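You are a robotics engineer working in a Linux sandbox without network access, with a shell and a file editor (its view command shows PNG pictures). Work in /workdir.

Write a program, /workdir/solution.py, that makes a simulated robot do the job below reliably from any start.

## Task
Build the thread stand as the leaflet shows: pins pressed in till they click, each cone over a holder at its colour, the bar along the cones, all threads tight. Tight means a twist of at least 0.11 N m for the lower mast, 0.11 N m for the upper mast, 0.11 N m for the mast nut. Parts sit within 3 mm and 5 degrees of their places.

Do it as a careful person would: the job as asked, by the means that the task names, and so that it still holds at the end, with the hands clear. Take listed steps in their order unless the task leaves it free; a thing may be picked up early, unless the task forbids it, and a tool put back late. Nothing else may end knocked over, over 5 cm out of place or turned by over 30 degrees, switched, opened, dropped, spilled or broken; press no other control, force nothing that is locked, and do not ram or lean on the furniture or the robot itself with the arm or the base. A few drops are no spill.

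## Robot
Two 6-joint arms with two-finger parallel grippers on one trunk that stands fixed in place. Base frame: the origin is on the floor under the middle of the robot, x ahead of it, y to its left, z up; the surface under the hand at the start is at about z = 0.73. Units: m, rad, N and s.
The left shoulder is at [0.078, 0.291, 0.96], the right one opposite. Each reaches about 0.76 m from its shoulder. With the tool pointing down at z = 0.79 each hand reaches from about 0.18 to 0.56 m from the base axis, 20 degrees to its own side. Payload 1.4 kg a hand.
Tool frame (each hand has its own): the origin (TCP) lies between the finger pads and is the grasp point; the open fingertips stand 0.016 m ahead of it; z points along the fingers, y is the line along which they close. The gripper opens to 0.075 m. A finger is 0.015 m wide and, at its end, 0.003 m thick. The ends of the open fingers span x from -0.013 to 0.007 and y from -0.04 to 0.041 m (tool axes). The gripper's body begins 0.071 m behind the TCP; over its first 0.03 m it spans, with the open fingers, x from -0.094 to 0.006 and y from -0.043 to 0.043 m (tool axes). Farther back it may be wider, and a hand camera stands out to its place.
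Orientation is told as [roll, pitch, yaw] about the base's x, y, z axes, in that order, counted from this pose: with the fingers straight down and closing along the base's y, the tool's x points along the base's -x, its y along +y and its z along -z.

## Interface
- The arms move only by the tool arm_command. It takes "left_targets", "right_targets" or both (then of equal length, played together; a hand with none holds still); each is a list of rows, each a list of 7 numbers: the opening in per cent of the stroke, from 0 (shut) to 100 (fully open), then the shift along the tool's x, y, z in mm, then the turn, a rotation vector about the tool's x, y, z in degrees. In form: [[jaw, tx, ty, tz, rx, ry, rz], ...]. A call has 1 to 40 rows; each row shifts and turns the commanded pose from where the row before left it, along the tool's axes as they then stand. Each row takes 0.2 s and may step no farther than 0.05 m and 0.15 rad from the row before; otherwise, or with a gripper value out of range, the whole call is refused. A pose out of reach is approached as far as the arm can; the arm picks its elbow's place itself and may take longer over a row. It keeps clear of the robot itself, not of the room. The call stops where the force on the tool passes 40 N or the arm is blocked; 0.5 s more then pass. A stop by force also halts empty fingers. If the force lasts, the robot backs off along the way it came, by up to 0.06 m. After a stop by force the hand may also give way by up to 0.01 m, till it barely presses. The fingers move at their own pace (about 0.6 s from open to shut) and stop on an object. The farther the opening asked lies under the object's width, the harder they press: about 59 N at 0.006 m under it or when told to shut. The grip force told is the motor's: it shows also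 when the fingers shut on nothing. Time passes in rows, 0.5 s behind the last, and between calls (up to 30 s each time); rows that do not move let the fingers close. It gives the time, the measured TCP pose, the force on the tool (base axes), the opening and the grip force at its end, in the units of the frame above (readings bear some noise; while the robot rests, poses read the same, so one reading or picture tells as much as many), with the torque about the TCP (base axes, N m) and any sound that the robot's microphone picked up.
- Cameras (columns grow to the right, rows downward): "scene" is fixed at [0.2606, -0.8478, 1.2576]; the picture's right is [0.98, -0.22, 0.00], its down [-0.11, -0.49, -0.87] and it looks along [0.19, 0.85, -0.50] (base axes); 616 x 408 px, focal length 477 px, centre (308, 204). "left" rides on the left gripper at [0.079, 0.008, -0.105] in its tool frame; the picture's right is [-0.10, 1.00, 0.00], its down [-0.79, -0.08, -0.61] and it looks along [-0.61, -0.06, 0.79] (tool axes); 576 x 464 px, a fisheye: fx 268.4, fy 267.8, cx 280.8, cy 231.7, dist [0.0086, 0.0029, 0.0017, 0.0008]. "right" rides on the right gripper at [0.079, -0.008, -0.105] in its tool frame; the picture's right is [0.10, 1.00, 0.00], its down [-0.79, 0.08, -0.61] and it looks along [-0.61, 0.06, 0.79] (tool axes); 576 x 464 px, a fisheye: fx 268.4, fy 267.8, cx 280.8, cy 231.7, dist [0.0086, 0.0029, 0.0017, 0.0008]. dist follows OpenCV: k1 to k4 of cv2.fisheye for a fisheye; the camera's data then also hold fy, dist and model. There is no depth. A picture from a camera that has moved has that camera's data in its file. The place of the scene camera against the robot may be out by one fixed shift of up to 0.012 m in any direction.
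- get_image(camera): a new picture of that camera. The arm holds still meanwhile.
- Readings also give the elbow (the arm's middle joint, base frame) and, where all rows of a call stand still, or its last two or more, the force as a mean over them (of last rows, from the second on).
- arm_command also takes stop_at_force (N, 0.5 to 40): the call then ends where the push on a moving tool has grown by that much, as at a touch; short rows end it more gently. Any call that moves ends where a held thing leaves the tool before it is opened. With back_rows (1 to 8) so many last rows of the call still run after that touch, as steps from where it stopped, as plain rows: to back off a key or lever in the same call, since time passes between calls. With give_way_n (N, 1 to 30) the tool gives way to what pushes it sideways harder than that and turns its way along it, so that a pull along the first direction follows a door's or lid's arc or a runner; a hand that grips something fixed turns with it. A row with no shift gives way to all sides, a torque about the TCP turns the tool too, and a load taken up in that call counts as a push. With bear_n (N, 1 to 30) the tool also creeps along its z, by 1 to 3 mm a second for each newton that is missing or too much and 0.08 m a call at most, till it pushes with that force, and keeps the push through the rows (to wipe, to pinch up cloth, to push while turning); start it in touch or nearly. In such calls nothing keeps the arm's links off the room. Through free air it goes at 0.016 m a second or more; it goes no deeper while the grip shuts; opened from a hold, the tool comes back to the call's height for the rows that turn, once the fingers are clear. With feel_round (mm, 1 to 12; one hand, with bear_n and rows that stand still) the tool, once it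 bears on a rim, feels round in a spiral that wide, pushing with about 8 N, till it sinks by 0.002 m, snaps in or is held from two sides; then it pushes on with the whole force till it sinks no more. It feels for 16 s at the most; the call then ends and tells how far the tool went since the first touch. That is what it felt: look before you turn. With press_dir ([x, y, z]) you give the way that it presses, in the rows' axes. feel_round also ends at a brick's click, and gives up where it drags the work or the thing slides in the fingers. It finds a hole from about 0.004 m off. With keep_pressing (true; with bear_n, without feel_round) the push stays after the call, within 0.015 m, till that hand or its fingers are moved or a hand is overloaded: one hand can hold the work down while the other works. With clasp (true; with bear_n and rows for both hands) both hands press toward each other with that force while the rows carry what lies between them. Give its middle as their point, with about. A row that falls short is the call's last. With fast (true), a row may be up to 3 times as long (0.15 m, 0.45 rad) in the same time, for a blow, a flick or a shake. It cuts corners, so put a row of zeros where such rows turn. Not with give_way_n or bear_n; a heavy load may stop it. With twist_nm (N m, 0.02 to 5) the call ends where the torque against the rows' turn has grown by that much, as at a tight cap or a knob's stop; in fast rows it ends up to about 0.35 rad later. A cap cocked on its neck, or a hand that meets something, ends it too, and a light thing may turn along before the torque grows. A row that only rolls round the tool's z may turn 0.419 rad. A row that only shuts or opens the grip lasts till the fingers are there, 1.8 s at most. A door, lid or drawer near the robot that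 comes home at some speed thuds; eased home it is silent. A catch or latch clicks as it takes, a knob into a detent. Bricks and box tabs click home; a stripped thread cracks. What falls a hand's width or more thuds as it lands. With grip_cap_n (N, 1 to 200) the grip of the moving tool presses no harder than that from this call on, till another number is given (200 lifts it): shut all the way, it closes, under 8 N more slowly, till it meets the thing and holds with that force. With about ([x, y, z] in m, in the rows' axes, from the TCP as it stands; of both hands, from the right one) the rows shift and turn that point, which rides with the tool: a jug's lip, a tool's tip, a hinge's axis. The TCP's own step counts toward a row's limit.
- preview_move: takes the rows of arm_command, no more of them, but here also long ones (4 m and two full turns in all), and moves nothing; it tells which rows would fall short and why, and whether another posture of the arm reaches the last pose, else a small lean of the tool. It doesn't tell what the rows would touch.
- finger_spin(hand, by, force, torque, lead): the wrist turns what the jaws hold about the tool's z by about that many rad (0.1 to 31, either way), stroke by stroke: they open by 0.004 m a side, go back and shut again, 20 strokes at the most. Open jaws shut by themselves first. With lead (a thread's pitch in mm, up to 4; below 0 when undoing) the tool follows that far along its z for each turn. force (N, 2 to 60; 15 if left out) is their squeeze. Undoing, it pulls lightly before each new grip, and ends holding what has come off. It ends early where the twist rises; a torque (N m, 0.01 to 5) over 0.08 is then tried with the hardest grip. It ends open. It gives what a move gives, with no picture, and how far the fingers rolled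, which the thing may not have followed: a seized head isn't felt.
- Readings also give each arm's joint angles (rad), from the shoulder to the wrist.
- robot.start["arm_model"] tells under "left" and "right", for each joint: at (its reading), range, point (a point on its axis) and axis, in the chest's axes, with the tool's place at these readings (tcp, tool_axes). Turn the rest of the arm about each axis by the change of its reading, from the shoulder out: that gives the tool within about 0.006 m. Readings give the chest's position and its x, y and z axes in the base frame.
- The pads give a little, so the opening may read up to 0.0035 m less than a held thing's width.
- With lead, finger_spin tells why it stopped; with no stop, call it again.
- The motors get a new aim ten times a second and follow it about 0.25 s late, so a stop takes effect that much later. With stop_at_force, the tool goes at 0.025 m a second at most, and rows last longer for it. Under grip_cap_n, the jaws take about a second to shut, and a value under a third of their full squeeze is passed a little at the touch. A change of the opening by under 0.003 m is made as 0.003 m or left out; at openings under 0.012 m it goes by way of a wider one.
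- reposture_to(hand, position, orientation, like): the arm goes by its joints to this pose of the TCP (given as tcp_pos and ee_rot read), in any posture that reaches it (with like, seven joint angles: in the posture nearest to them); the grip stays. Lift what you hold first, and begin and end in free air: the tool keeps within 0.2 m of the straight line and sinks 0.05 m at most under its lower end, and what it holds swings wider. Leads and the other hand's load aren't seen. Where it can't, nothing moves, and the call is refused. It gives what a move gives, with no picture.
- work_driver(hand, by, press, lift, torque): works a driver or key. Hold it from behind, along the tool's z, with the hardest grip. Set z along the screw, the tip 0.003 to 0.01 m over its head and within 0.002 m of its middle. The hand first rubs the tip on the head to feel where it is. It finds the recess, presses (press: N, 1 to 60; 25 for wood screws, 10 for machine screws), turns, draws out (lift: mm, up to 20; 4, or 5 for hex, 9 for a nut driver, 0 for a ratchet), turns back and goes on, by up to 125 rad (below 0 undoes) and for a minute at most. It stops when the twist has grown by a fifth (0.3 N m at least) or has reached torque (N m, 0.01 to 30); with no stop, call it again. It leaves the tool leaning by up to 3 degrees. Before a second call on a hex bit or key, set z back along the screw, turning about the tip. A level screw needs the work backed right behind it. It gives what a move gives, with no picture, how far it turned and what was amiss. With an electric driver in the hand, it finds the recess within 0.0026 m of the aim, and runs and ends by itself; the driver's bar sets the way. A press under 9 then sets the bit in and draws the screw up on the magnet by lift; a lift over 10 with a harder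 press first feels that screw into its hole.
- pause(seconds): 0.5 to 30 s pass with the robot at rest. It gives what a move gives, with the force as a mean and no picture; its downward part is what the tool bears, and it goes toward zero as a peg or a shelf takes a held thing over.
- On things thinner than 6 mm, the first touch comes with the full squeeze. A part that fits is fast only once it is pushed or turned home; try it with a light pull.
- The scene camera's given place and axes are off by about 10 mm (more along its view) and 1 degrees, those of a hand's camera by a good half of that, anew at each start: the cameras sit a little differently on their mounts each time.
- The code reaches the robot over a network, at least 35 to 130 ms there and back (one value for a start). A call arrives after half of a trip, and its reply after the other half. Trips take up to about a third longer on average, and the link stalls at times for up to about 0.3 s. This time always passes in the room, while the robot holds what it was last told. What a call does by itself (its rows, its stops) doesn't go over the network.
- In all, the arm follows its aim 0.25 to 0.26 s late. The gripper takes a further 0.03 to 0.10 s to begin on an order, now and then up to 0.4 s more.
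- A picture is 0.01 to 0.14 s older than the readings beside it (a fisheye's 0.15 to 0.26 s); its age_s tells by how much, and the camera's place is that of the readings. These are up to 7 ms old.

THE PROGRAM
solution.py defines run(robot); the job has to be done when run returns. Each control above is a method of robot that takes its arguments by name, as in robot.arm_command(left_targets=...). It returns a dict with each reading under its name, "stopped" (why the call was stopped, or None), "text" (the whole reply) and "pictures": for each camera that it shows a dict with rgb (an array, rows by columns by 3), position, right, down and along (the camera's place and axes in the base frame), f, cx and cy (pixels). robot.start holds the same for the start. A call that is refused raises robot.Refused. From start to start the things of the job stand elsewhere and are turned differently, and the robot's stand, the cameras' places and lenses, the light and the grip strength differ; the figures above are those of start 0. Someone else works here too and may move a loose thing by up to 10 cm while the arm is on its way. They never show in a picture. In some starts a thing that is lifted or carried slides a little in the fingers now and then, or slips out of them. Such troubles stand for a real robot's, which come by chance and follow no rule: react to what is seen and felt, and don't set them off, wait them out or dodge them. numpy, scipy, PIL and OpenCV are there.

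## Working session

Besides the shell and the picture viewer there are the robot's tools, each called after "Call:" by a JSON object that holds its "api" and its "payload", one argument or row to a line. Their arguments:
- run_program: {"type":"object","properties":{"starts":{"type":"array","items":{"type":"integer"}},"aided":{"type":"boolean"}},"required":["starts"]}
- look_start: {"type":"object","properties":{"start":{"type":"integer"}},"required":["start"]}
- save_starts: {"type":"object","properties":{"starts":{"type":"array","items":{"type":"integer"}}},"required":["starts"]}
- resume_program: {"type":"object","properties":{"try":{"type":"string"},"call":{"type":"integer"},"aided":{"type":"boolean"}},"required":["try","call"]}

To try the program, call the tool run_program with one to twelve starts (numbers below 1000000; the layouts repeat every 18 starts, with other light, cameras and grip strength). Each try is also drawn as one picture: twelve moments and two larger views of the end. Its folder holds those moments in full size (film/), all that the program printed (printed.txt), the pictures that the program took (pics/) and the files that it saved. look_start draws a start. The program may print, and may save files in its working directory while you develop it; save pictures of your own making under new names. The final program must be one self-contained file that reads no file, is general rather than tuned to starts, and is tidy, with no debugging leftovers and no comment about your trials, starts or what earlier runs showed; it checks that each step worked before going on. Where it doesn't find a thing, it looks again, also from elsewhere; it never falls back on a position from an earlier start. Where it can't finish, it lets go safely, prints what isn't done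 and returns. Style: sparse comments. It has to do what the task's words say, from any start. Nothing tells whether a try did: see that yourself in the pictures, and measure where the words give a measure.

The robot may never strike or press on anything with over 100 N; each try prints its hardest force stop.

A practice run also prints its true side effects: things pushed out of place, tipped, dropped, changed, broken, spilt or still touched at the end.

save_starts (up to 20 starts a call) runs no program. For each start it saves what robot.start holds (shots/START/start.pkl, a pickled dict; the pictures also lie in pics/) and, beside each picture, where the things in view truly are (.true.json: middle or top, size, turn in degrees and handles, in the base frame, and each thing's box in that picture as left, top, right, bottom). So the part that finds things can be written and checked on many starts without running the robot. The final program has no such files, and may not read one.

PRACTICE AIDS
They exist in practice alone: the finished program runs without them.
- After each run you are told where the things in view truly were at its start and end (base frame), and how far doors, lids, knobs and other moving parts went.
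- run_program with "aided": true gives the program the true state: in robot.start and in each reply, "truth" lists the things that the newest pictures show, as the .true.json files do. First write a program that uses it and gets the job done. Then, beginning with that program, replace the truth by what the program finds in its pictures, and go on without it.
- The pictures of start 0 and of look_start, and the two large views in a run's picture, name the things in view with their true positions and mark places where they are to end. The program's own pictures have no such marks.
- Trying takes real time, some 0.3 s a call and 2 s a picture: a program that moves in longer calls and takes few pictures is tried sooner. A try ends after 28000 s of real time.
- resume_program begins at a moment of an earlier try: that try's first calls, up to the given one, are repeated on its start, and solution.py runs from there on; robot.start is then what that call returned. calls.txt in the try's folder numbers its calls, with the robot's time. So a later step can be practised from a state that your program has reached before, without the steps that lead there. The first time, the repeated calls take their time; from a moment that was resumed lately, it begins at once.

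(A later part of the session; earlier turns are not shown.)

```bash
cd /workdir; cat src/10_geometry.py src/20_shapes.py
```

```text
"""Builds the thread stand: pins, masts, holders, cones, guide bar and nut."""
import math

import cv2
import numpy as np
from numpy.linalg import norm
from scipy.spatial.transform import Rotation as Rot

TABLE = 0.73
DOWN = np.diag([-1.0, 1.0, -1.0])
UP = np.array([0.0, 0.0, 1.0])
DEG = math.pi / 180


class Trouble(Exception):
    """A step did not work."""


# ---------------------------------------------------------------- geometry

def unit(v):
    return np.asarray(v, float) / max(norm(v), 1e-12)


def wrap(angle, period=2 * math.pi):
    return (angle + period / 2) % period - period / 2


def rotv(v):
    return cv2.Rodrigues(np.asarray(v, float))[0]


def pose(R=np.eye(3), p=(0, 0, 0)):
    T = np.eye(4)
    T[:3, :3], T[:3, 3] = R, p
    return T


def shift(x, y, z):
    return pose(p=(x, y, z))


def flat(x, y, yaw=0.0, z=TABLE):
    return pose(rotv([0, 0, yaw]), (x, y, z))


def inv(T):
    return pose(T[:3, :3].T, -T[:3, :3].T @ T[:3, 3])


def tf(T, X):
    return np.asarray(X) @ T[:3, :3].T + T[:3, 3]


def twist(x):
    return pose(rotv(x[3:]), x[:3])


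def untwist(T):
    return np.r_[T[:3, 3], Rot.from_matrix(T[:3, :3]).as_rotvec()]


def skew(p):
    return np.array([[0, -p[2], p[1]], [p[2], 0, -p[0]], [-p[1], p[0], 0]])


def adjoint(T):
    R = T[:3, :3]
    return np.block([[R, skew(T[:3, 3]) @ R], [np.zeros((3, 3)), R]])


def yaw_of(T):
    return math.atan2(T[1, 0], T[0, 0])


def lean_of(T):
    return math.acos(np.clip(T[2, 2], -1, 1))


def spread(*sigmas):
    return np.diag(np.square(sigmas))


def tool_pose(p, heading, tilt):
    """The fingers point down, lean by tilt towards heading, and close level."""
    return pose(rotv([0, 0, heading]) @ rotv([0, -tilt, 0]) @ DOWN, p)


class Kinematics:
    """One arm's joints as the robot's model gives them."""

    def __init__(self, model, chest):
        pick = [0, 1, 3, 4, 5, 6]
        self.q0, self.limit = np.array(model["at"])[pick], np.array(model["range"])[pick]
        self.point = np.array(model["point"])[pick] + chest
        self.axis = np.array([unit(a) for a in np.array(model["axis"])[pick]])
        self.skews = np.array([skew(a) for a in self.axis])
        self.tool = pose(Rot.from_matrix(np.array(model["tool_axes"]).T).as_matrix(), model["tcp"] + chest)
        self.ref = np.array([0, 0, 1, 1, 1, 0]) * math.pi / 2
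        T, P, A = self.chain(self.ref)
        self.foot = P[0]
        self.shoulder = np.array([P[1, 0] - P[0, 0], P[1, 2]])
        self.upper, self.fore = (P[2] - P[1])[[0, 2]], (P[3] - P[2])[[0, 2]]
        self.drop = P[3, 2] - P[4, 2]
        self.wrist = tf(inv(T), [P[5, 0], P[5, 1], P[4, 2]])
        self.sign = np.sign([A[0, 2], A[1, 1], A[2, 1], A[3, 1], A[4, 0], -A[5, 2]])

    def chain(self, q):
        """Tool pose, joint points and joint axes, for one posture or many."""
        angle = (np.asarray(q) - self.q0)[..., None, None]
        R = np.eye(3) + np.sin(angle) * self.skews + (1 - np.cos(angle)) * (self.skews @ self.skews)
        links = np.zeros(R.shape[:-2] + (4, 4))
        links[..., :3, :3], links[..., 3, 3] = R, 1
        links[..., :3, 3] = self.point - (R @ self.point[..., None])[..., 0]
        for j in range(1, 6):
            links[..., j, :, :] = links[..., j - 1, :, :] @ links[..., j, :, :]
        R = links[..., :3, :3]
        points = (R @ self.point[..., None])[..., 0] + links[..., :3, 3]
        return links[..., 5, :, :] @ self.tool, points, (R @ self.axis[..., None])[..., 0]

    def fk(self, q):
        return self.chain(q)[0]

    def ik(self, T, margin=0.0):
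        w = tf(T, self.wrist)
        az = math.atan2(w[1] - self.foot[1], w[0] - self.foot[0])
        R = rotv([0, 0, -az]) @ T[:3, :3]
        pitch = math.atan2(-R[0, 2], -R[2, 2])
        R = rotv([0, -pitch, 0]) @ R
        side, roll = math.atan2(R[1, 2], -R[2, 2]), math.atan2(R[0, 1], -R[0, 0])
        span = np.array([math.hypot(*(w - self.foot)[:2]) + self.drop * math.sin(pitch),
                         w[2] + self.drop * math.cos(pitch)]) - self.shoulder
        a, b, c = math.hypot(*self.upper), math.hypot(*self.fore), math.hypot(*span)
        if not 0.1 < c < (a + b) * math.cos(2 * margin):
            return None
        lean = math.atan2(*span)
        up = lean - math.acos((a * a + c * c - b * b) / (2 * a * c)) - math.atan2(*self.upper)
        fore = lean + math.acos((b * b + c * c - a * a) / (2 * b * c)) - math.atan2(*self.fore)
        q = self.ref + self.sign * [az, up, fore - up, pitch - fore, side, roll]
        return q if np.all((q > self.limit[:, 0] + margin) & (q < self.limit[:, 1] - margin)) else None


# ---------------------------------------------------------------- the parts
# An edge sample is a row: point, tangent, and the colour step from the right to the left of the tangent
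# as a camera sees it (zero where it may be any step).

DARK, LIGHT, ANY = (-1, -1, -1), (1, 1, 1), (0, 0, 0)
COLOURS = ("brown", "blue", "black", "red")
LABEL_STEP = {"brown": (0.1, -0.5, -0.8), "blue": (-0.7, -0.1, 0.7), "black": DARK, "red": (0.3, -0.7, -0.65)}
PLATE, BOSS, AXIS_Y = 0.019, 0.027, 0.007
STATIONS = (-0.145, -0.065, 0.065, 0.145)


def line(a, b, pitch, step=ANY):
    a, b = np.array(a, float), np.array(b, float)
    n = max(2, int(norm(b - a) / pitch))
    return np.c_[a + (np.arange(n)[:, None] + 0.5) / n * (b - a), np.tile(np.r_[unit(b - a), step], (n, 1))]


def ring(centre, r, n, step=ANY):
    a = (np.arange(n) + 0.5) * 2 * math.pi / n
    out = np.c_[np.cos(a), np.sin(a), 0 * a]
    return np.c_[centre + r * out, np.cross(UP, out), np.tile(step, (n, 1))]


def corners(x0, x1, y0, y1, z):
    return np.array([(x0, y0, z), (x1, y0, z), (x1, y1, z), (x0, y1, z)])


class Lathe:
    """A turned part, given by its outline as (radius, height) in mm, and the bore in its top."""

    def __init__(self, outline, step=ANY, bore=0.0, rims=()):
        self.outline, self.step, self.bore, self.rims = np.array(outline) / 1000, step, bore / 1000, rims
        self.radius, self.height = self.outline.max(0)
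        spans = [(a, b) for a, b in zip(self.outline, self.outline[1:]) if b[1] - a[1] > 0.002]
        self.solids, self.slices, balls = [], [], []
        for a, b in spans:
            cuts = np.linspace(a, b, int((b[1] - a[1]) / 0.03) + 2)
            for lo, hi in zip(cuts, cuts[1:]):
                self.solids.append((0, 0, 0, 0, max(lo[0], hi[0]), lo[1], hi[1]))
                self.slices.append(np.vstack([ring((0, 0, z), r, 12)[:, :3] for r, z in (lo, hi)]))
            for r, z in np.linspace(a, b, int((b[1] - a[1]) / 0.012) + 2):
                rim = ring((0, 0, z), r - 0.004, 8)[:, :3] if r > 0.005 else [(0, 0, z)]
                balls += [(*p[:2], np.clip(z, 0.004, self.height - 0.004), 0.004) for p in rim]
        self.balls = np.array(balls)

    def radius_at(self, z):
        return float(np.interp(z, self.outline[:, 1], self.outline[:, 0]))

    def hides(self, X, eye):
        along = np.geomspace(0.0015, 0.12, 20)[:, None, None]
        P = X + along * (eye - X) / norm(eye - X, axis=1, keepdims=True)
        r = np.interp(P[..., 2], self.outline[:, 1], self.outline[:, 0], left=0, right=0)
        return (np.hypot(P[..., 0], P[..., 1]) < r - 0.0002).any(0)

    def edges(self, eye):
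        rho, phi = math.hypot(eye[0], eye[1]), math.atan2(eye[1], eye[0])
        found = []
        for (r0, z0), (r1, z1) in zip(self.outline, self.outline[1:]):
            if z1 - z0 < 0.004:
                continue
            c = (r0 + (r1 - r0) / (z1 - z0) * (eye[2] - z0)) / max(rho, 1e-6)
            for side in (1, -1) if abs(c) < 0.98 else ():
                a = phi + side * math.acos(c)
                ends = [(r * math.cos(a), r * math.sin(a), z) for r, z in ((r0, z0), (r1, z1))]
                found.append(line(*ends[::side], 0.003, self.step))
        for r, z in np.array(self.rims).reshape(-1, 2) / 1000:
            found.append(ring((0, 0, z), r, int(np.clip(r * 2000, 12, 36))))
        if self.bore and eye[2] > self.height + 0.1 * rho:
            found.append(ring((0, 0, self.height), self.bore, 16, DARK))
        E = np.vstack(found)
        return E[~self.hides(E[:, :3], eye)]


class Block:
    """A box that stands on its frame's origin."""

    def __init__(self, length, width, low, high):
        self.x, self.y, self.low, self.height = length / 2, width / 2, low, high
        self.radius = math.hypot(self.x, self.y)
        self.solids = [(0, 0, self.x, self.y, 0, 0, high)]
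        cuts = np.linspace(-self.x, self.x, int(length / 0.04) + 2)
        self.slices = [np.vstack([corners(a, b, -self.y, self.y, z) for z in (low, high)])
                       for a, b in zip(cuts, cuts[1:])]
        r = high / 2
        self.balls = np.array([(x, y, r, r) for x in np.linspace(r - self.x, self.x - r, int(length / 0.015))
                               for y in (r - self.y, self.y - r)])

    def sides(self, eye):
        """The four top edges, and whether the side face under each is in view."""
        top = corners(-self.x, self.x, -self.y, self.y, self.height)
        seen = (eye[1] < -self.y, eye[0] > self.x, eye[1] > self.y, eye[0] < -self.x)
        return zip(top, np.roll(top, -1, 0), seen)


class Tinted(Block):
    """A yellow or wooden block, with holes along its top."""

    def __init__(self, length, width, height, holes=()):
        super().__init__(length, width, 0, height)
        self.holes = holes

    def edges(self, eye):
        step, found = (0.5, 0.2, -0.8), []
        for a, b, seen in self.sides(eye):
            if eye[2] > self.height:
                found.append(line(a, b, 0.006, LIGHT if seen else step))
            elif seen:
                found.append(line(b, a, 0.006, step))
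            if seen:
                found.append(line(a * (1, 1, 0), b * (1, 1, 0), 0.006, step))
        if eye[2] > self.height + 0.02:
            found += [ring((x, 0, self.height), r, 10, DARK) for x, r in self.holes]
        return np.vstack(found)


class Base(Block):
    def __init__(self):
        super().__init__(0.39, 0.11, 0.004, PLATE)
        self.solids += [(0, AXIS_Y, 0, 0, 0.013, 0, BOSS), (0, AXIS_Y, 0, 0, 0.004, 0, BOSS + 0.012)]
        self.order, self.filled = None, set()

    def edges(self, eye):
        found = [line(a, b, 0.007, LIGHT if seen else DARK) for a, b, seen in self.sides(eye)]
        for k, x in enumerate(STATIONS):
            if k not in self.filled:
                found.append(ring((x, AXIS_Y, PLATE), 0.004, 12, DARK))
            label = corners(x - 0.025, x + 0.025, -0.051, -0.033, PLATE)
            step = LABEL_STEP[self.order[k]] if self.order else ANY
            found += [line(a, b, 0.004, step) for a, b in zip(label, np.roll(label, -1, 0))]
        return np.vstack(found)


PIN = Lathe([(3.2, 0), (3.9, 0.8), (3.9, 79.2), (3.2, 80)], rims=[(3.6, 0.4), (3.6, 79.6)])
LOWER = Lathe([(8.6, 0), (8.6, 110), (4, 110.1), (4, 122)], rims=[(8.6, 0), (8.4, 110), (3.7, 122)])
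UPPER = Lathe([(8.6, 0), (8.6, 90), (4, 90.1), (4, 116)], rims=[(8.6, 0), (8.4, 90), (3.7, 116)])
HOLDER = Lathe([(22, 0), (21.5, 8), (15.5, 37)], LIGHT, bore=4.6, rims=[(22, 0), (15.5, 37)])
CONE = Lathe([(26, 0), (26, 8), (28.8, 9), (20.5, 93), (12.7, 99), (12, 110)], bore=9.5,
             rims=[(26, 0), (28.8, 9), (20.5, 93), (12.7, 99), (12, 110)])
NUT = Lathe([(13, 0), (13, 22), (12, 24)], DARK, rims=[(13, 0), (12.5, 23.5)])
BAR = Tinted(0.316, 0.018, 0.012, [(0, 0.0045)] + [(x, 0.0028) for x in STATIONS])
PIN_RACK = Tinted(0.18, 0.04, 0.03)
MAST_RACK = Tinted(0.11, 0.04, 0.016)


class Thing:
    def __init__(self, name, shape, T):
        self.name, self.shape, self.T = name, shape, T
        self.done = False

    @property
    def p(self):
        return self.T[:3, 3]


class Solids:
    """Distances from points to a set of things."""

    def __init__(self, things):
        rows = [(inv(t.T), s) for t in things for s in t.shape.solids]
        self.frames = np.array([T[:3] for T, _ in rows])
        self.size = np.array([s for _, s in rows], float)

    def distance(self, X):
        P = (X @ self.frames[:, :, :3].reshape(-1, 3).T).reshape(X.shape[:-1] + (-1, 3)) + self.frames[:, :, 3]
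        cx, cy, hx, hy, r, z0, z1 = self.size.T
        dx, dy = np.abs(P[..., 0] - cx) - hx, np.abs(P[..., 1] - cy) - hy
        side = np.hypot(np.maximum(dx, 0), np.maximum(dy, 0)) + np.minimum(np.maximum(dx, dy), 0) - r
        cap = np.maximum(z0 - P[..., 2], P[..., 2] - z1)
        return (np.hypot(np.maximum(side, 0), np.maximum(cap, 0)) + np.minimum(np.maximum(side, cap), 0)).min(-1)


# The finger in slices from its tip back: z, front x, back x, thickness.
FINGER = np.array([(16, 7, 2, 2.5), (8, 7, -7, 4.5), (0, 7, -13, 6), (-10, 7, -20, 8), (-25, 7, -33, 14),
                   (-40, 7, -52, 21), (-52, 7, -94, 25), (-71, 7, -94, 25)]) / 1000


def finger_slices(width):
    cuts = [[corners(back, front, side * width / 2, side * (width / 2 + thick), z)
             for z, front, back, thick in FINGER] for side in (1, -1)]
    body = [np.vstack([corners(-0.094, 0.008, y, y + 0.03, z) for z in (-0.062, -0.13)])
            for y in (-0.06, -0.03, 0, 0.03)]
    return [np.vstack(pair) for side in cuts for pair in zip(side, side[1:])] + body


def hand_balls(width, camera):
    fingers = [(3, 13.5, 2.5), (3, 7, 3), (-4, 6, 3), (3, -2, 4), (-9, -3, 4), (1, -14, 5), (-16, -14, 5),
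               (-1, -28, 8), (-26, -28, 8), (-5, -45, 12), (-27, -45, 12), (-50, -49, 12),
               (-6, -63, 13), (-32, -63, 13), (-57, -63, 13), (-82, -63, 13)]
    balls = [(x, side * (width * 500 + r), z, r) for x, z, r in fingers for side in (1, -1)]
    balls += [(x, y, -87, 17) for x in (-9, -44, -79) for y in (-30, 0, 30)]
    balls += [(-44, 0, -125, 42), (-44, 0, -165, 45), (20, 0, -122, 12), (50, 0, -118, 12)]
    return np.vstack([np.array(balls) / 1000, np.r_[tf(camera, (0, 0, -0.01)), 0.022]])
```

```bash
cd /workdir; cat src/30_vision.py src/40_arm.py; cat dev/build.py
```

```text
# ---------------------------------------------------------------- seeing

class View:
    """A hand camera's picture; T is where the camera is held to be."""

    def __init__(self, picture):
        self.rgb = picture["rgb"]
        self.f, self.c = np.array([picture["f"], picture["fy"]]), np.array([picture["cx"], picture["cy"]])
        self.k = picture["dist"]
        axes = np.array([picture["right"], picture["down"], picture["along"]]).T
        self.T = pose(Rot.from_matrix(axes).as_matrix(), picture["position"])
        rows, cols = np.indices(self.rgb.shape[:2])
        self.inside = np.hypot(cols - self.c[0], rows - self.c[1]) < 280
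        self.inside[:3] = self.inside[-3:] = self.inside[:, :3] = self.inside[:, -3:] = False
        gain = 170 / max(np.percentile(self.rgb[self.inside], 90), 30)
        self.img = cv2.GaussianBlur(self.rgb.astype(np.float32) * np.float32(gain), (0, 0), 0.6)
        self.covers, self.slopes = [], {}

    def pixels(self, X):
        r = np.hypot(X[..., 0], X[..., 1]) + 1e-12
        t = np.arctan2(r, X[..., 2])
        bent = t * (1 + np.polyval(np.r_[self.k[::-1], 0], np.minimum(t * t, 2.0)))
        return X[..., :2] * (bent / r)[..., None] * self.f + self.c

    def project(self, X):
        return self.pixels(tf(inv(self.T), X))

    def rays(self, uv):
        m = (np.asarray(uv, float) - self.c) / self.f
        bent = t = norm(m, axis=-1, keepdims=True) + 1e-12
        for _ in range(4):
            t = bent / (1 + np.polyval(np.r_[self.k[::-1], 0], t * t))
        return np.concatenate([m / bent * np.sin(t), np.cos(t)], -1) @ self.T[:3, :3].T

    @staticmethod
    def sample(image, uv, how=cv2.INTER_LINEAR):
        grid = uv.astype(np.float32).reshape(-1, uv.shape[-2], 2)
        return cv2.remap(image, grid, None, how).reshape(uv.shape[:-1] + image.shape[2:])

    def cover(self, owner, T, slices):
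        """Notes what a thing hides of the picture."""
        for X in slices:
            X = tf(inv(self.T) @ T, X)
            uv = self.pixels(X)
            if X[:, 2].min() > -0.02 and np.ptp(uv, axis=0).max() < 500:
                hull = cv2.convexHull(np.round(uv).astype(np.int32))
                self.covers.append((norm(X.mean(0)) if owner != "hand" else norm(X, axis=1).min(), owner, hull))
        self.covers.sort(key=lambda c: -c[0])

    def depth(self, but=()):
        out = np.full(self.inside.shape, 9.0, np.float32)
        for distance, owner, hull in self.covers:
            if owner not in but:
                cv2.fillConvexPoly(out, hull, distance)
        return np.where(self.inside, cv2.erode(out, np.ones((5, 5), np.uint8)), 0).astype(np.float32)

    def slope(self, blur):
        if blur not in self.slopes:
            soft = cv2.GaussianBlur(self.img, (0, 0), blur)
            self.slopes[blur] = [cv2.Sobel(soft, cv2.CV_32F, *d, ksize=1) * (0.6 + 0.7 * blur)
                                 for d in ((1, 0), (0, 1))]
        return self.slopes[blur]


class Sight:
    """A shape's edges as one view should show them at the pose T."""

    def __init__(self, view, depth, shape, T):
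        self.view = view
        C = inv(view.T) @ T
        E = shape.edges(inv(C)[:3, 3])
        X = tf(C, E[:, :3])
        uv = view.pixels(X)
        free = view.sample(depth, uv, cv2.INTER_NEAREST) > norm(X, axis=1)
        self.share = free.mean()
        self.E, X, self.uv = E[free], X[free], uv[free]
        tangent = view.pixels(X + 1e-4 * self.E[:, 3:6] @ C[:3, :3].T) - self.uv
        self.tangent = tangent / (norm(tangent, axis=1, keepdims=True) + 1e-12)
        self.normal = self.tangent[:, ::-1] * (1, -1)
        D = np.stack([(view.pixels(X + 1e-5 * C[:3, k]) - self.uv) / 1e-5 for k in range(3)], -1)
        self.flow = np.concatenate([D, np.cross(self.E[:, None, :3], D)], -1)
        self.J = np.einsum("nk,nkj->nj", self.normal, self.flow)
        self.signed = self.E[:, 6:].any(1)
        self.step = (self.E[:, 6:] / (norm(self.E[:, 6:], axis=1, keepdims=True) + 1e-9)).astype(np.float32)

    def strength(self, G):
        return np.where(self.signed, np.maximum((G * self.step).sum(-1), 0), norm(G, axis=-1))

    def scores(self, moves, blur):
        """How well the picture bears out each small move of the shape."""
        uv = self.uv + (moves @ self.flow.reshape(-1, 6).T).reshape(len(moves), -1, 2)
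        gx, gy = (self.view.sample(g, uv) for g in self.view.slope(blur))
        n = self.normal.astype(np.float32)
        across = self.strength(gx * n[:, :1] + gy * n[:, 1:])
        along = norm(gx * n[:, 1:] - gy * n[:, :1], axis=-1)
        s = np.maximum(across - 0.7 * along, 0)
        return (s / (s + 12)).sum(1)

    def offsets(self, reach):
        """The way to the likeliest edge along each normal, in pixels, and its weight."""
        s = np.arange(-reach - 1, reach + 1.01, 0.5)
        P = sum(self.view.sample(self.view.img, self.uv + s[:, None, None] * self.normal + k * self.tangent)
                for k in (-1, 0, 1)) / 3
        S, s = self.strength(P[2:] - P[:-2]), s[1:-1]
        peaks = np.where((S[1:-1] >= S[:-2]) & (S[1:-1] > S[2:]), S[1:-1], 0)
        k = (np.minimum(peaks, 30) * np.exp(-0.5 * (s[1:-1, None] / (0.6 * reach)) ** 2)).argmax(0) + 1
        i = np.arange(len(k))
        a, b, c = S[k - 1, i], S[k, i], S[k + 1, i]
        return s[k] + 0.25 * np.clip((a - c) / (a - 2 * b + c - 1e-9), -1, 1), np.clip((peaks[k - 1, i] - 3) / 9, 0, 1)


class Fit:
    """The pose of a shape that best explains some views, from a guess T with the covariance cov (own axes)."""

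    def __init__(self, views, shape, T, cov, but=(), search=True):
        self.views, self.shape = [(v, v.depth(but)) for v in views], shape
        self.guess, self.prior = T, np.linalg.inv(cov)
        self.T, self.info, self.score, self.count, self.share = T, np.zeros((6, 6)), 0.0, 0, 0.0
        starts = self.search(cov) if search else [T]
        results = [self.refine(start) for start in starts]
        if results:
            _, self.T, self.info, self.score, self.count, self.share = max(results, key=lambda r: r[0])

    def sights(self, T):
        return [s for s in (Sight(v, depth, self.shape, T) for v, depth in self.views) if len(s.E) > 5]

    def search(self, cov):
        rng = np.random.default_rng(0)
        sights = self.sights(self.guess)
        if not sights:
            return []
        root = np.linalg.cholesky(cov)
        flow = np.vstack([s.J for s in sights]) @ root
        size, axes = np.linalg.eigh(flow.T @ flow / len(flow))
        size = np.sqrt(np.maximum(size, 1e-9))
        draws = rng.normal(size=(int(np.clip(150 * np.prod(np.maximum(size / 1.5, 1)), 200, 2500)), 6)) * 1.2
        grain = float(np.clip(np.prod(np.maximum(4 * size, 1.5)) ** (1 / 6) / 2, 1, 3))
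        for blur in (round(grain), 1, 1):
            value = sum(s.scores(draws @ axes.T @ root.T, blur) for s in sights) - 0.5 * (draws ** 2).sum(1)
            best = []
            for k in np.argsort(-value)[:200]:
                if all(norm((draws[k] - other) * size) > 2.0 for other in best):
                    best.append(draws[k])
                if len(best) == 5:
                    break
            jitter = rng.normal(size=(60, 6)) * np.minimum(0.8 * blur / size, 0.5) * (np.arange(60) > 0)[:, None]
            draws = np.vstack([b + jitter for b in best])
        return [self.guess @ twist(root @ axes @ b) for b in best[:3]]

    def refine(self, T):
        info, score, count, share, merit = np.zeros((6, 6)), 0.0, 0, 0.0, -np.inf
        for reach in (4, 3, 2, 2):
            sights = self.sights(T)
            if not sights:
                break
            J = np.vstack([s.J for s in sights])
            offset, weight = np.hstack([s.offsets(reach) for s in sights])
            off, move, sigma = untwist(inv(self.guess) @ T), np.zeros(6), 0.25 * reach
            for _ in range(4):
                w = weight / (1 + ((offset - J @ move) / sigma) ** 2) ** 2 / (2 * sigma) ** 2
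                info = J.T @ (w[:, None] * J)
                move = np.linalg.solve(info + self.prior, J.T @ (w * offset) - self.prior @ off)
            T = T @ twist(move)
            hits = (weight * np.exp(-0.5 * ((offset - J @ move) / 0.7) ** 2)).sum()
            score, count, share = hits / len(J), len(J), max(s.share for s in sights)
            merit = hits - 0.3 * count - 0.5 * (off + move) @ self.prior @ (off + move)
        return merit, T, info, score, count, share

    @property
    def cov(self):
        return np.linalg.inv(self.info + self.prior)


def camera_doubt(view, T, metres, radians):
    """What the doubt about a camera's pose means for a thing at T, in that thing's axes."""
    A = adjoint(inv(T) @ view.T)
    return A @ spread(*[metres] * 3, *[radians] * 3) @ A.T


def fingertips(views):
    """The two open fingertips in a camera's picture, from pictures with changing backgrounds."""
    grey = np.percentile([v.img.mean(-1) for v in views], 75, axis=0).astype(np.float32)
    cx, cy = views[0].c.astype(int)
    dark = np.percentile(grey[cy + 40:cy + 90, cx - 130:cx + 130], 15)
    light = np.percentile(grey[cy - 100:cy - 70, cx - 100:cx + 100], 40)
    fine = cv2.resize(grey, None, fx=4, fy=4, interpolation=cv2.INTER_CUBIC)
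    tips = []
    for x0, x1 in ((cx - 125, cx), (cx + 10, cx + 135)):
        window = fine[4 * (cy - 70):4 * (cy + 30), 4 * x0:4 * x1]
        level = (dark + light) / 2
        for _ in range(2):
            _, parts = cv2.connectedComponents((window < level).astype(np.uint8))
            rows, cols = np.nonzero(parts == np.bincount(np.r_[0, parts[-1][parts[-1] > 0]]).argmax())
            top, middle = rows.min(), cols[rows < rows.min() + 12].mean()
            level = (dark + np.median(window[max(top - 24, 0):top + 1, max(int(middle) - 20, 0):int(middle) + 20])) / 2
        tips.append((x0 + (middle - 1.5) / 4, cy - 70 + (top - 2) / 4))
    return np.array(tips)


# ---------------------------------------------------------------- the arms

STROKE = 0.075
APEX = np.array([(0.0068, -0.0387, 0.016), (0.0068, 0.0387, 0.016)])


class Calibration:
    """Where a hand and its camera truly are, given the joint readings."""
    # joint offsets, sag under gravity, play of the first two joints, arm's foot, flange, camera
    SIGMA = np.r_[[0.03] * 6, [0.002] * 3, 0.001, 0.004, [0.003] * 3, [0.008] * 3,
                  [0.0015] * 3, [0.005] * 3, [0.006] * 3, [0.012] * 3]
    MEAN = np.r_[[0] * 6, 0.0008, 0.001, 0.001, 0.002, 0.004, [0] * 18]

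    def __init__(self, kin, mount):
        self.kin, self.nominal, self.tips = kin, mount, None
        self.set(self.MEAN)

    def set(self, x):
        self.x = x
        self.foot = shift(*self.kin.foot) @ twist(x[11:17]) @ shift(*-self.kin.foot)
        self.flange, self.mount = twist(x[17:23]), self.nominal @ twist(x[23:29])

    def terms(self, q, way):
        """How the first eleven parameters turn each joint."""
        T, P, A = self.kin.chain(q)
        weights = [(1.5, (P[1] + P[2]) / 2), (1.0, (P[2] + P[3]) / 2), (1.55, (P[4] + T[:3, 3]) * 0.5)]
        load = [sum(9.81 * m * (A[j, 1] * (c - P[j])[0] - A[j, 0] * (c - P[j])[1]) for m, c in weights[j - 1:])
                for j in (1, 2, 3)]
        M = np.eye(6, 11)
        M[[1, 2, 3], [6, 7, 8]] = load
        M[0, 9], M[1, 10] = -way, math.tanh(load[0] / 0.3)
        return M

    def tool(self, q, way=0.0):
        return self.foot @ self.kin.fk(q + self.terms(q, way) @ self.x[:11]) @ self.flange

    def camera(self, q, way):
        """The camera's pose, and how it moves with the parameters (a twist in the base frame)."""
        M = self.terms(q, way)
        T, P, A = self.kin.chain(q + M @ self.x[:11])
        T = self.foot @ T @ self.flange
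        J = np.hstack([np.vstack([np.cross(P, A).T, A.T]) @ M, adjoint(shift(*self.kin.foot)),
                       adjoint(T), adjoint(T @ self.mount)])
        return T @ self.mount, J


class Arm:
    def __init__(self, robot, name):
        start = robot.start
        self.robot, self.name = robot, name
        self.kin = Kinematics(start["arm_model"][name], np.array(start["chest position"]))
        self.q, self.way = self.kin.q0, 0.0
        self.read(start)
        self.cal = Calibration(self.kin, inv(self.reading) @ View(start["pictures"][name]).T)
        self.command, self.jaw = self.reading, STROKE
        self.lag = np.array([[6, 15, 10, 6, 8, 8], [-6, -18, -5, -12, -8, -8]]) / 1000
        self.held, self.grip = None, None

    def read(self, reply):
        def get(key):
            return np.array(reply[f"{self.name}_{key}"])
        self.reading = pose(Rot.from_euler("xyz", get("ee_rot")).as_matrix() @ DOWN, get("tcp_pos"))
        q, coarse = self.kin.ik(self.reading), get("joint angles")[[0, 1, 3, 4, 5, 6]]
        if q is None or np.abs(q - coarse).max() > 0.01:
            q = coarse
        self.way = float(np.clip(self.way + (q[0] - self.q[0]) / 0.002, -1, 1))
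        self.q, self.force, self.moment = q, get("contact_force"), get("moment")
        self.width, self.squeeze = float(get("grip_width")), float(get("grip_force"))
        self.text, self.stopped = reply["text"], reply["stopped"]

    @property
    def T(self):
        return self.cal.tool(self.q, self.way)

    def solve(self, T, margin=0.03):
        """The joint readings at which the hand truly has the pose T."""
        aim = T
        for _ in range(3):
            q = self.kin.ik(aim)
            if q is None:
                if aim is not T:
                    return None
                aim = self.reading @ inv(self.T) @ T
                continue
            aim = T @ inv(self.cal.tool(q, self.way)) @ self.kin.fk(q)
        return self.kin.ik(aim, margin)

    def play(self, poses, jaws=None, **options):
        """Commands these poses, a row each. Tells whether all rows ran."""
        jaws = [self.jaw] * len(poses) if jaws is None else jaws
        for first in range(0, len(poses), 40):
            rows = []
            for T, jaw in zip(poses[first:first + 40], jaws[first:first + 40]):
                step = untwist(inv(self.command) @ T)
                rows.append([float(np.clip(jaw / STROKE * 100, 0, 100)), *map(float, step[:3] * 1000),
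                             *map(float, step[3:] / DEG)])
                self.command, self.jaw = T, jaw
            self.read(self.robot.arm_command(**{self.name + "_targets": rows}, **options))
            if self.stopped or "out of reach" in self.text:
                self.command = self.reading
                return False
        if "bear_n" in options or "give_way_n" in options:
            self.command = self.reading
        return True

    def steps(self, waypoints, pace):
        """Postures from the present one through the waypoints, close enough for a row each."""
        path = [self.q]
        for q in waypoints:
            T = self.kin.fk(np.linspace(path[-1], q, 9))
            moves = np.array([untwist(inv(a) @ b) for a, b in zip(T, T[1:])])
            size = max(norm(moves[:, :3], axis=1).max() / pace, norm(moves[:, 3:], axis=1).max() / min(0.11, 5 * pace))
            path += list(np.linspace(path[-1], q, int(8 * size) + 2)[1:])

    def lead(self, path, slack=0.002):
        """The commands for a path: each joint that has to move is led by what friction holds it back."""
        rest = self.lag.mean(0)
        commands, way = [], np.zeros(6)
        for k in range(1, len(path)):
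            ahead = path[min(k + 1, len(path) - 1)] - path[k - 1]
            far = np.abs(path[-1] - path[0]) + np.ptp(path, axis=0) > 2 * slack
            way = np.where(far & (np.abs(ahead) > 1e-4), np.sign(ahead), way)
            commands.append(path[k] + np.where(way > 0, self.lag[0], np.where(way < 0, self.lag[1], rest)))
        return np.clip(commands, self.kin.limit[:, 0] + 0.005, self.kin.limit[:, 1] - 0.005), way

    def rows_to(self, commands):
        poses = [self.command]
        for T in self.kin.fk(commands):
            step = untwist(inv(poses[-1]) @ T)
            n = int(max(norm(step[:3]) / 0.049, norm(step[3:]) / 0.148)) + 1
            poses += [poses[-1] @ twist(step * k / n) for k in range(1, n)] + [T]
        return poses[1:]

    def follow(self, waypoints, pace=0.035, learn=True, **options):
        path = self.steps(waypoints, pace)
        commands, way = self.lead(path)
        poses = self.rows_to(commands)
        ran = self.play(poses + poses[-1:], **options)
        if ran and learn:
            lag = commands[-1] - self.q
            for side, sign in enumerate((1, -1)):
                seen = (way == sign) & (np.abs(self.q - path[0]) > 0.002)
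                stuck = (way == sign) & ~seen
                self.lag[side] += np.where(seen, 0.5 * (lag - self.lag[side]), np.where(stuck, 0.0015 * sign, 0))
        return ran

    def settle(self, T, tolerance=0.001, point=(0, 0, 0), tries=6, upright=0.4):
        """Nudges the joints till a point of the tool is where the pose T puts it; height counts less."""
        goal, scale = tf(T, point), np.array([1, 1, upright, 0.06, 0.06, 0.04])
        for attempt in range(tries + 1):
            now = self.T
            error = np.r_[goal - tf(now, point), untwist(T @ inv(now))[3:]] * scale
            if norm(error) < tolerance or attempt == tries:
                break
            _, P, A = self.kin.chain(self.q)
            J = np.vstack([np.cross(A, tf(now, point) - P).T, A.T]) * scale[:, None]
            best = (np.inf, None)
            for mask in range(1, 64):
                use = np.array([mask >> j & 1 for j in range(6)], bool)
                dq = np.zeros(6)
                dq[use] = np.linalg.lstsq(J[:, use], error, rcond=None)[0]
                cost = norm(error - J @ dq) ** 2 + norm(J[:, use] * 0.0025) ** 2
                if cost < best[0] and np.abs(dq[use]).min() > 0.002 and np.abs(dq).max() < 0.15:
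                    best = (cost, dq)
            if best[1] is None or not self.follow([self.q + best[1]]):
                break
        return norm(error)

    def relax(self):
        """Takes the lead off the joints, so that the hand pushes nowhere."""
        self.play(self.rows_to([self.q + self.lag.mean(0)]))

    def set_jaw(self, width, **options):
        self.play([self.command] * 2, [width] * 2, **options)


import sys,glob
parts=sorted(glob.glob('/workdir/src/*.py'))
txt=''.join(open(p).read() for p in parts).rstrip()+'\n'
for extra in sys.argv[1:]: txt+='\n\n'+open('/workdir/dev/'+extra).read()
open('/workdir/solution.py','w').write(txt); compile(txt,'solution.py','exec')
```

```bash
cd /workdir; cat dev/t5.py; echo ------; cat dev/t10.py; echo -----; cat dev/exp2.py; echo ----; cat dev/lay.py; cat dev/show.py
```

```text
import os; os.environ['OMP_NUM_THREADS']='1'
import sys; sys.path.insert(0,'/workdir/dev')
from vis import *
from kin import Kin
out=pickle.load(open('/workdir/dev/fits2.pkl','rb'))
def grav(K,q):
    p,R,P,A=K.fk(q,True)
    ms=[(1,1.5,(P[1]+P[2])/2),(2,1.0,(P[2]+P[3])/2),(3,.45,(P[3]+P[4])/2),(4,.4,P[5]),(5,.7,p+R@[-.04,0,-.09])]
    M=np.array([sum(np.cross(c-P[j],[0,0,-9.81*m]) for k,m,c in ms if k>=j) for j in range(6)])
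    return (A*M).sum(1),M
def screw(a,p): return np.r_[np.cross(p,a),a]
for st,(x,y,yaw) in {12:(.455,.005,95),9:(.515,.008,-95)}.items():
  s,VV=out[st]; B=pose(rotv([0,0,np.radians(yaw)]),[x,y,.749])
  for arm in('left','right'):
    K=Kin(s['arm_model'][arm],np.array(s['chest position']))
    V=[v for v in VV if v.arm==arm and v.res['score']>.68 and v.res['N']>150]
    mount=inv(pose(rpy(V[0].d['state'][arm+'_ee_rot']),V[0].d['state'][arm+'_tcp_pos']))@V[0].T
    for v in V:
        d=v.d['state']; v.q=np.array(d[arm+'_joint angles'])[[0,1,3,4,5,6]]; v.g,v.M=grav(K,v.q)
        p,R,v.P,v.A=K.fk(v.q,True)
        v.tau=np.array([v.A[j]@(np.cross(p-v.P[j],d[arm+'_contact_force'])+d[arm+'_moment']) for j in range(6)])
        v.L=np.linalg.cholesky(np.linalg.inv(np.linalg.inv(v.H)*2+np.linalg.inv(cam_info(v.Tb,.0005,.0015)))).T
        S=np.array([screw(v.A[j],v.P[j]) for j in range(6)]).T
        v.c=dict(cam=(adj(v.T),[.005]*3+[.012]*3),world=(adj(B),[.001,.001,.003,1e-5,1e-5,.01]),off=(S,[.05]*6),comp=(S*v.g,[.02]*6),bl=(S*np.tanh(v.g/.03),[.02]*6),fr=(S*np.tanh(v.tau/.2),[.01]*6),
          flex=(np.array([screw(v.M[j]-v.A[j]*v.g[j],v.P[j]) for j in range(6)]).T,[.02]*6),gain=(S*(v.q-[0,.8,1.5,1,1.57,0]),[.03]*6),sin=(np.c_[S*np.sin(v.q),S*np.cos(v.q)],[.03]*12),sin2=(np.c_[S*np.sin(2*v.q),S*np.cos(2*v.q)],[.03]*12),
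          geo=(np.hstack([np.array([screw(a,v.P[j]) for a in (np.cross(v.A[j],v.A[j+1] if j in(0,3,4) else v.P[j+1]-v.P[j]),)]).T for j in range(5)]),[.02]*5),base=(np.eye(6),[.005]*3+[.01]*3))
    print(st,arm,len(V))
    for use in ['','comp','bl','fr','flex','gain','sin','sin2','geo','base','comp bl fr','comp bl fr flex gain geo base sin']:
        use=['cam','world','off']+use.split(); sig=np.concatenate([V[0].c[k][1] for k in use]); x=np.zeros(len(sig))
        Js=[np.hstack([v.c[k][0] for k in use]) for v in V]
        for it in range(8):
            H=np.diag(sig**-2.); b=-x/sig**2; E=[];cost=0
            for v,J in zip(V,Js):
                Tc=v.T@twist(adj(inv(v.T))@J@x); e=untwist(inv(v.Tb)@inv(Tc)@B); E.append(np.r_[untwist(inv(Tc)@B@inv(v.Tb))])
                Jb=v.L@adj(inv(B))@J; r=v.L@e; w=1/(1+r@r/20); H+=w*Jb.T@Jb; b+=w*Jb.T@r; cost+=20*np.log1p(r@r/20)
            x+=np.linalg.solve(H,b)
        E=np.abs(E); i=0; txt=''
        for k in use:
            n=len(V[0].c[k][1]); 
            if len(use)==4 and k==use[-1] or len(use)==3 or len(use)==6 and k in use[3:]: txt+=f' {k} {np.degrees(x[i:i+n]).round(2)}' if k not in('cam','world') else f' {k} {(x[i:i+3]*1e3).round(1)}{np.degrees(x[i+3:i+6]).round(1)}'
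            i+=n
        print('  %-9s'%' '.join(use[3:])[:9],'%.1f'%(cost/len(V)),(np.median(E[:,:3],0)*1e3).round(1),np.degrees(np.median(E[:,3:],0)).round(2),txt if len(use)!=4 or use[-1] in('comp','bl','fr','gain') else '')
------
import sys,time,pickle; sys.path[:0]=['/workdir','/workdir/dev']
from solution import *
np.set_printoptions(precision=2,suppress=True,linewidth=200)
for st,(x,y,yaw) in {12:(.455,.005,95),9:(.515,.008,-95)}.items():
    L=pickle.load(open(f'/workdir/runs/004_start{st}/log.pkl','rb'))[1:]
    B=flat(x,y,yaw*DEG); sh=Base(); sh.order=COLOURS; S=[]; t=time.time()
    for n in ('left','right'):
        V=[View(d['pictures'][n]) for d in L if d['arm']==n][::4]
        print(fingertips(V[:8]).ravel(),fingertips(V[8:]).ravel())
        for v in V:
            f=Fit([v],sh,B,camera_doubt(v,B,.008,.035)); S.append(f.score)
    print(np.array(S),(time.time()-t)/len(S))
-----
def run(robot):
    rng=np.random.default_rng(0)
    A={n:Arm(robot,n) for n in('left','right')}
    base=[np.array(t['centre']) for t in robot.start['truth'] if 'base' in t['name']][0]
    LOG.append(dict(robot.start))
    for n,sg in(('left',1),('right',-1)):
        o=A['right' if n=='left' else 'left']; p=[0.25,-sg*0.42,1.0]; o.go(p,o.ori(p,10))
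        a=A[n]; K=Kin(robot.start['arm_model'][n],np.array(robot.start['chest position']))
        k=0
        while k<45:
            tilt=rng.uniform(-5,40); yaw=rng.uniform(-100,100) if k%2 else rng.uniform(-40,40)
            look=base+[rng.uniform(-.04,.04),rng.uniform(-.12,.12),0]
            R=a.ori(look,tilt,yaw)@rotv([rng.uniform(-.25,.25),0,0])
            v=R@np.array([-.4,0,.92]); z=rng.uniform(.83,.97)
            if v[2]>-.45: continue
            p=look-v*(z-.75)/-v[2]
            cam=p+R@[.079,0,-.105]
            if min(cam[2]-.03,p[2])<(.89 if max(abs(p[1]),abs(cam[1]))>.13 else .80): continue
            if K.ik(p,R)[1]>1e-3: continue
            top=max(p[2],a.cp[2],.90)
            if a.cp[2]<top-.01: a.go([a.cp[0],a.cp[1],top])
            a.go([p[0],p[1],top],R); d=a.go(p,still=2); k+=1
            im=a.pic(); im['state']=d; im['arm']=n; im['cmd']=(p,R)
            if k%5==0:
                for j in range(3):
                    d=a.go(a.cp+rng.normal(0,.008,3),still=2); im=a.pic(); im['state']=d; im['arm']=n; im['cmd']=(a.cp,R)
        a.go([a.cp[0],a.cp[1],.95])
    save()
----
import json, numpy as np, cv2, pickle
def things(s):
    T={}
    for cam in ['scene','left','right']:
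        for t in json.load(open(f'/workdir/shots/{s}/pics/000_{cam}.true.json'))['things']:
            T[(t['name'],tuple(t['centre']))]=t
    return list(T.values())
if __name__=='__main__':
  ims=[]
  names=set()
  for s in range(18):
    im=np.full((400,500,3),255,np.uint8)
    def P(x,y): return (int(250-y*400),int(400-x*400))
    for t in things(s):
        names.add(t['name'])
        x,y,z=t['centre']
        r=((P(x,y)),(t['size'][1]*400,t['size'][0]*400),-t['yaw'])
        col={'red':(0,0,255),'blu':(255,0,0),'bro':(30,70,130),'bla':(0,0,0),'thr':(0,200,255),'mas':(255,0,255),'low':(0,0,0),'upp':(150,150,150)}.get(t['name'][:3],(0,150,0))
        cv2.polylines(im,[cv2.boxPoints(r).astype(np.int32)],True,col,2)
    d=pickle.load(open(f'/workdir/shots/{s}/start.pkl','rb'))
    for h in ['left','right']:
        p=d['arm_model'][h]['point'][0]
        cv2.circle(im,P(p[0],p[1]),4,(0,0,0),-1)
        cv2.circle(im,P(p[0],p[1]),int(.6*400),(200,200,200),1)
    cv2.putText(im,str(s),(10,30),0,1,(0,0,0),2)
    cv2.rectangle(im,(0,0),(499,399),(0,0,0))
    ims.append(im)
    print(s,[ (t['centre'],t['yaw']) for t in things(s) if t['name'] in('cone stand base','mast nut','lower mast')],d['chest position'],d['arm_model']['left']['point'][0], d['pictures']['scene']['position'], round(d['pictures']['scene']['f']),d['pictures']['left']['f'],d['pictures']['left']['rgb'].shape)
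  ims+= [np.full((400,500,3),255,np.uint8)]*2
  cv2.imwrite('/workdir/v/lay.png',np.vstack([np.hstack(ims[4*i:4*i+4]) for i in range(5)]))
  print(names)
  for s in range(18):
    for t in things(s):
        if 'nut' in t['name']: print(t)
import sys, cv2, numpy as np, glob
# show.py out cols scale files...
out=sys.argv[1]; cols=int(sys.argv[2]); sc=float(sys.argv[3]); ims=[]
for f in sys.argv[4:]:
    im=cv2.imread(f); c=np.zeros((464,616 if any('scene' in g or 'film' in g for g in sys.argv[4:]) else 576,3),np.uint8)
    if im.shape[0]>c.shape[0] or im.shape[1]>c.shape[1]:
        k=min(c.shape[0]/im.shape[0],c.shape[1]/im.shape[1]); im=cv2.resize(im,None,fx=k,fy=k,interpolation=cv2.INTER_AREA)
    c[:im.shape[0],:im.shape[1]]=im[:c.shape[0],:c.shape[1]]
    c=cv2.resize(c,None,fx=sc,fy=sc,interpolation=cv2.INTER_CUBIC if sc>1 else cv2.INTER_AREA)
    cv2.putText(c,f.split('/')[-1][:-4],(5,16),0,.5,(0,255,255),1); ims.append(c)
while len(ims)%cols: ims.append(ims[0]*0)
cv2.imwrite(out,np.vstack([np.hstack(ims[i:i+cols]) for i in range(0,len(ims),cols)]))
```

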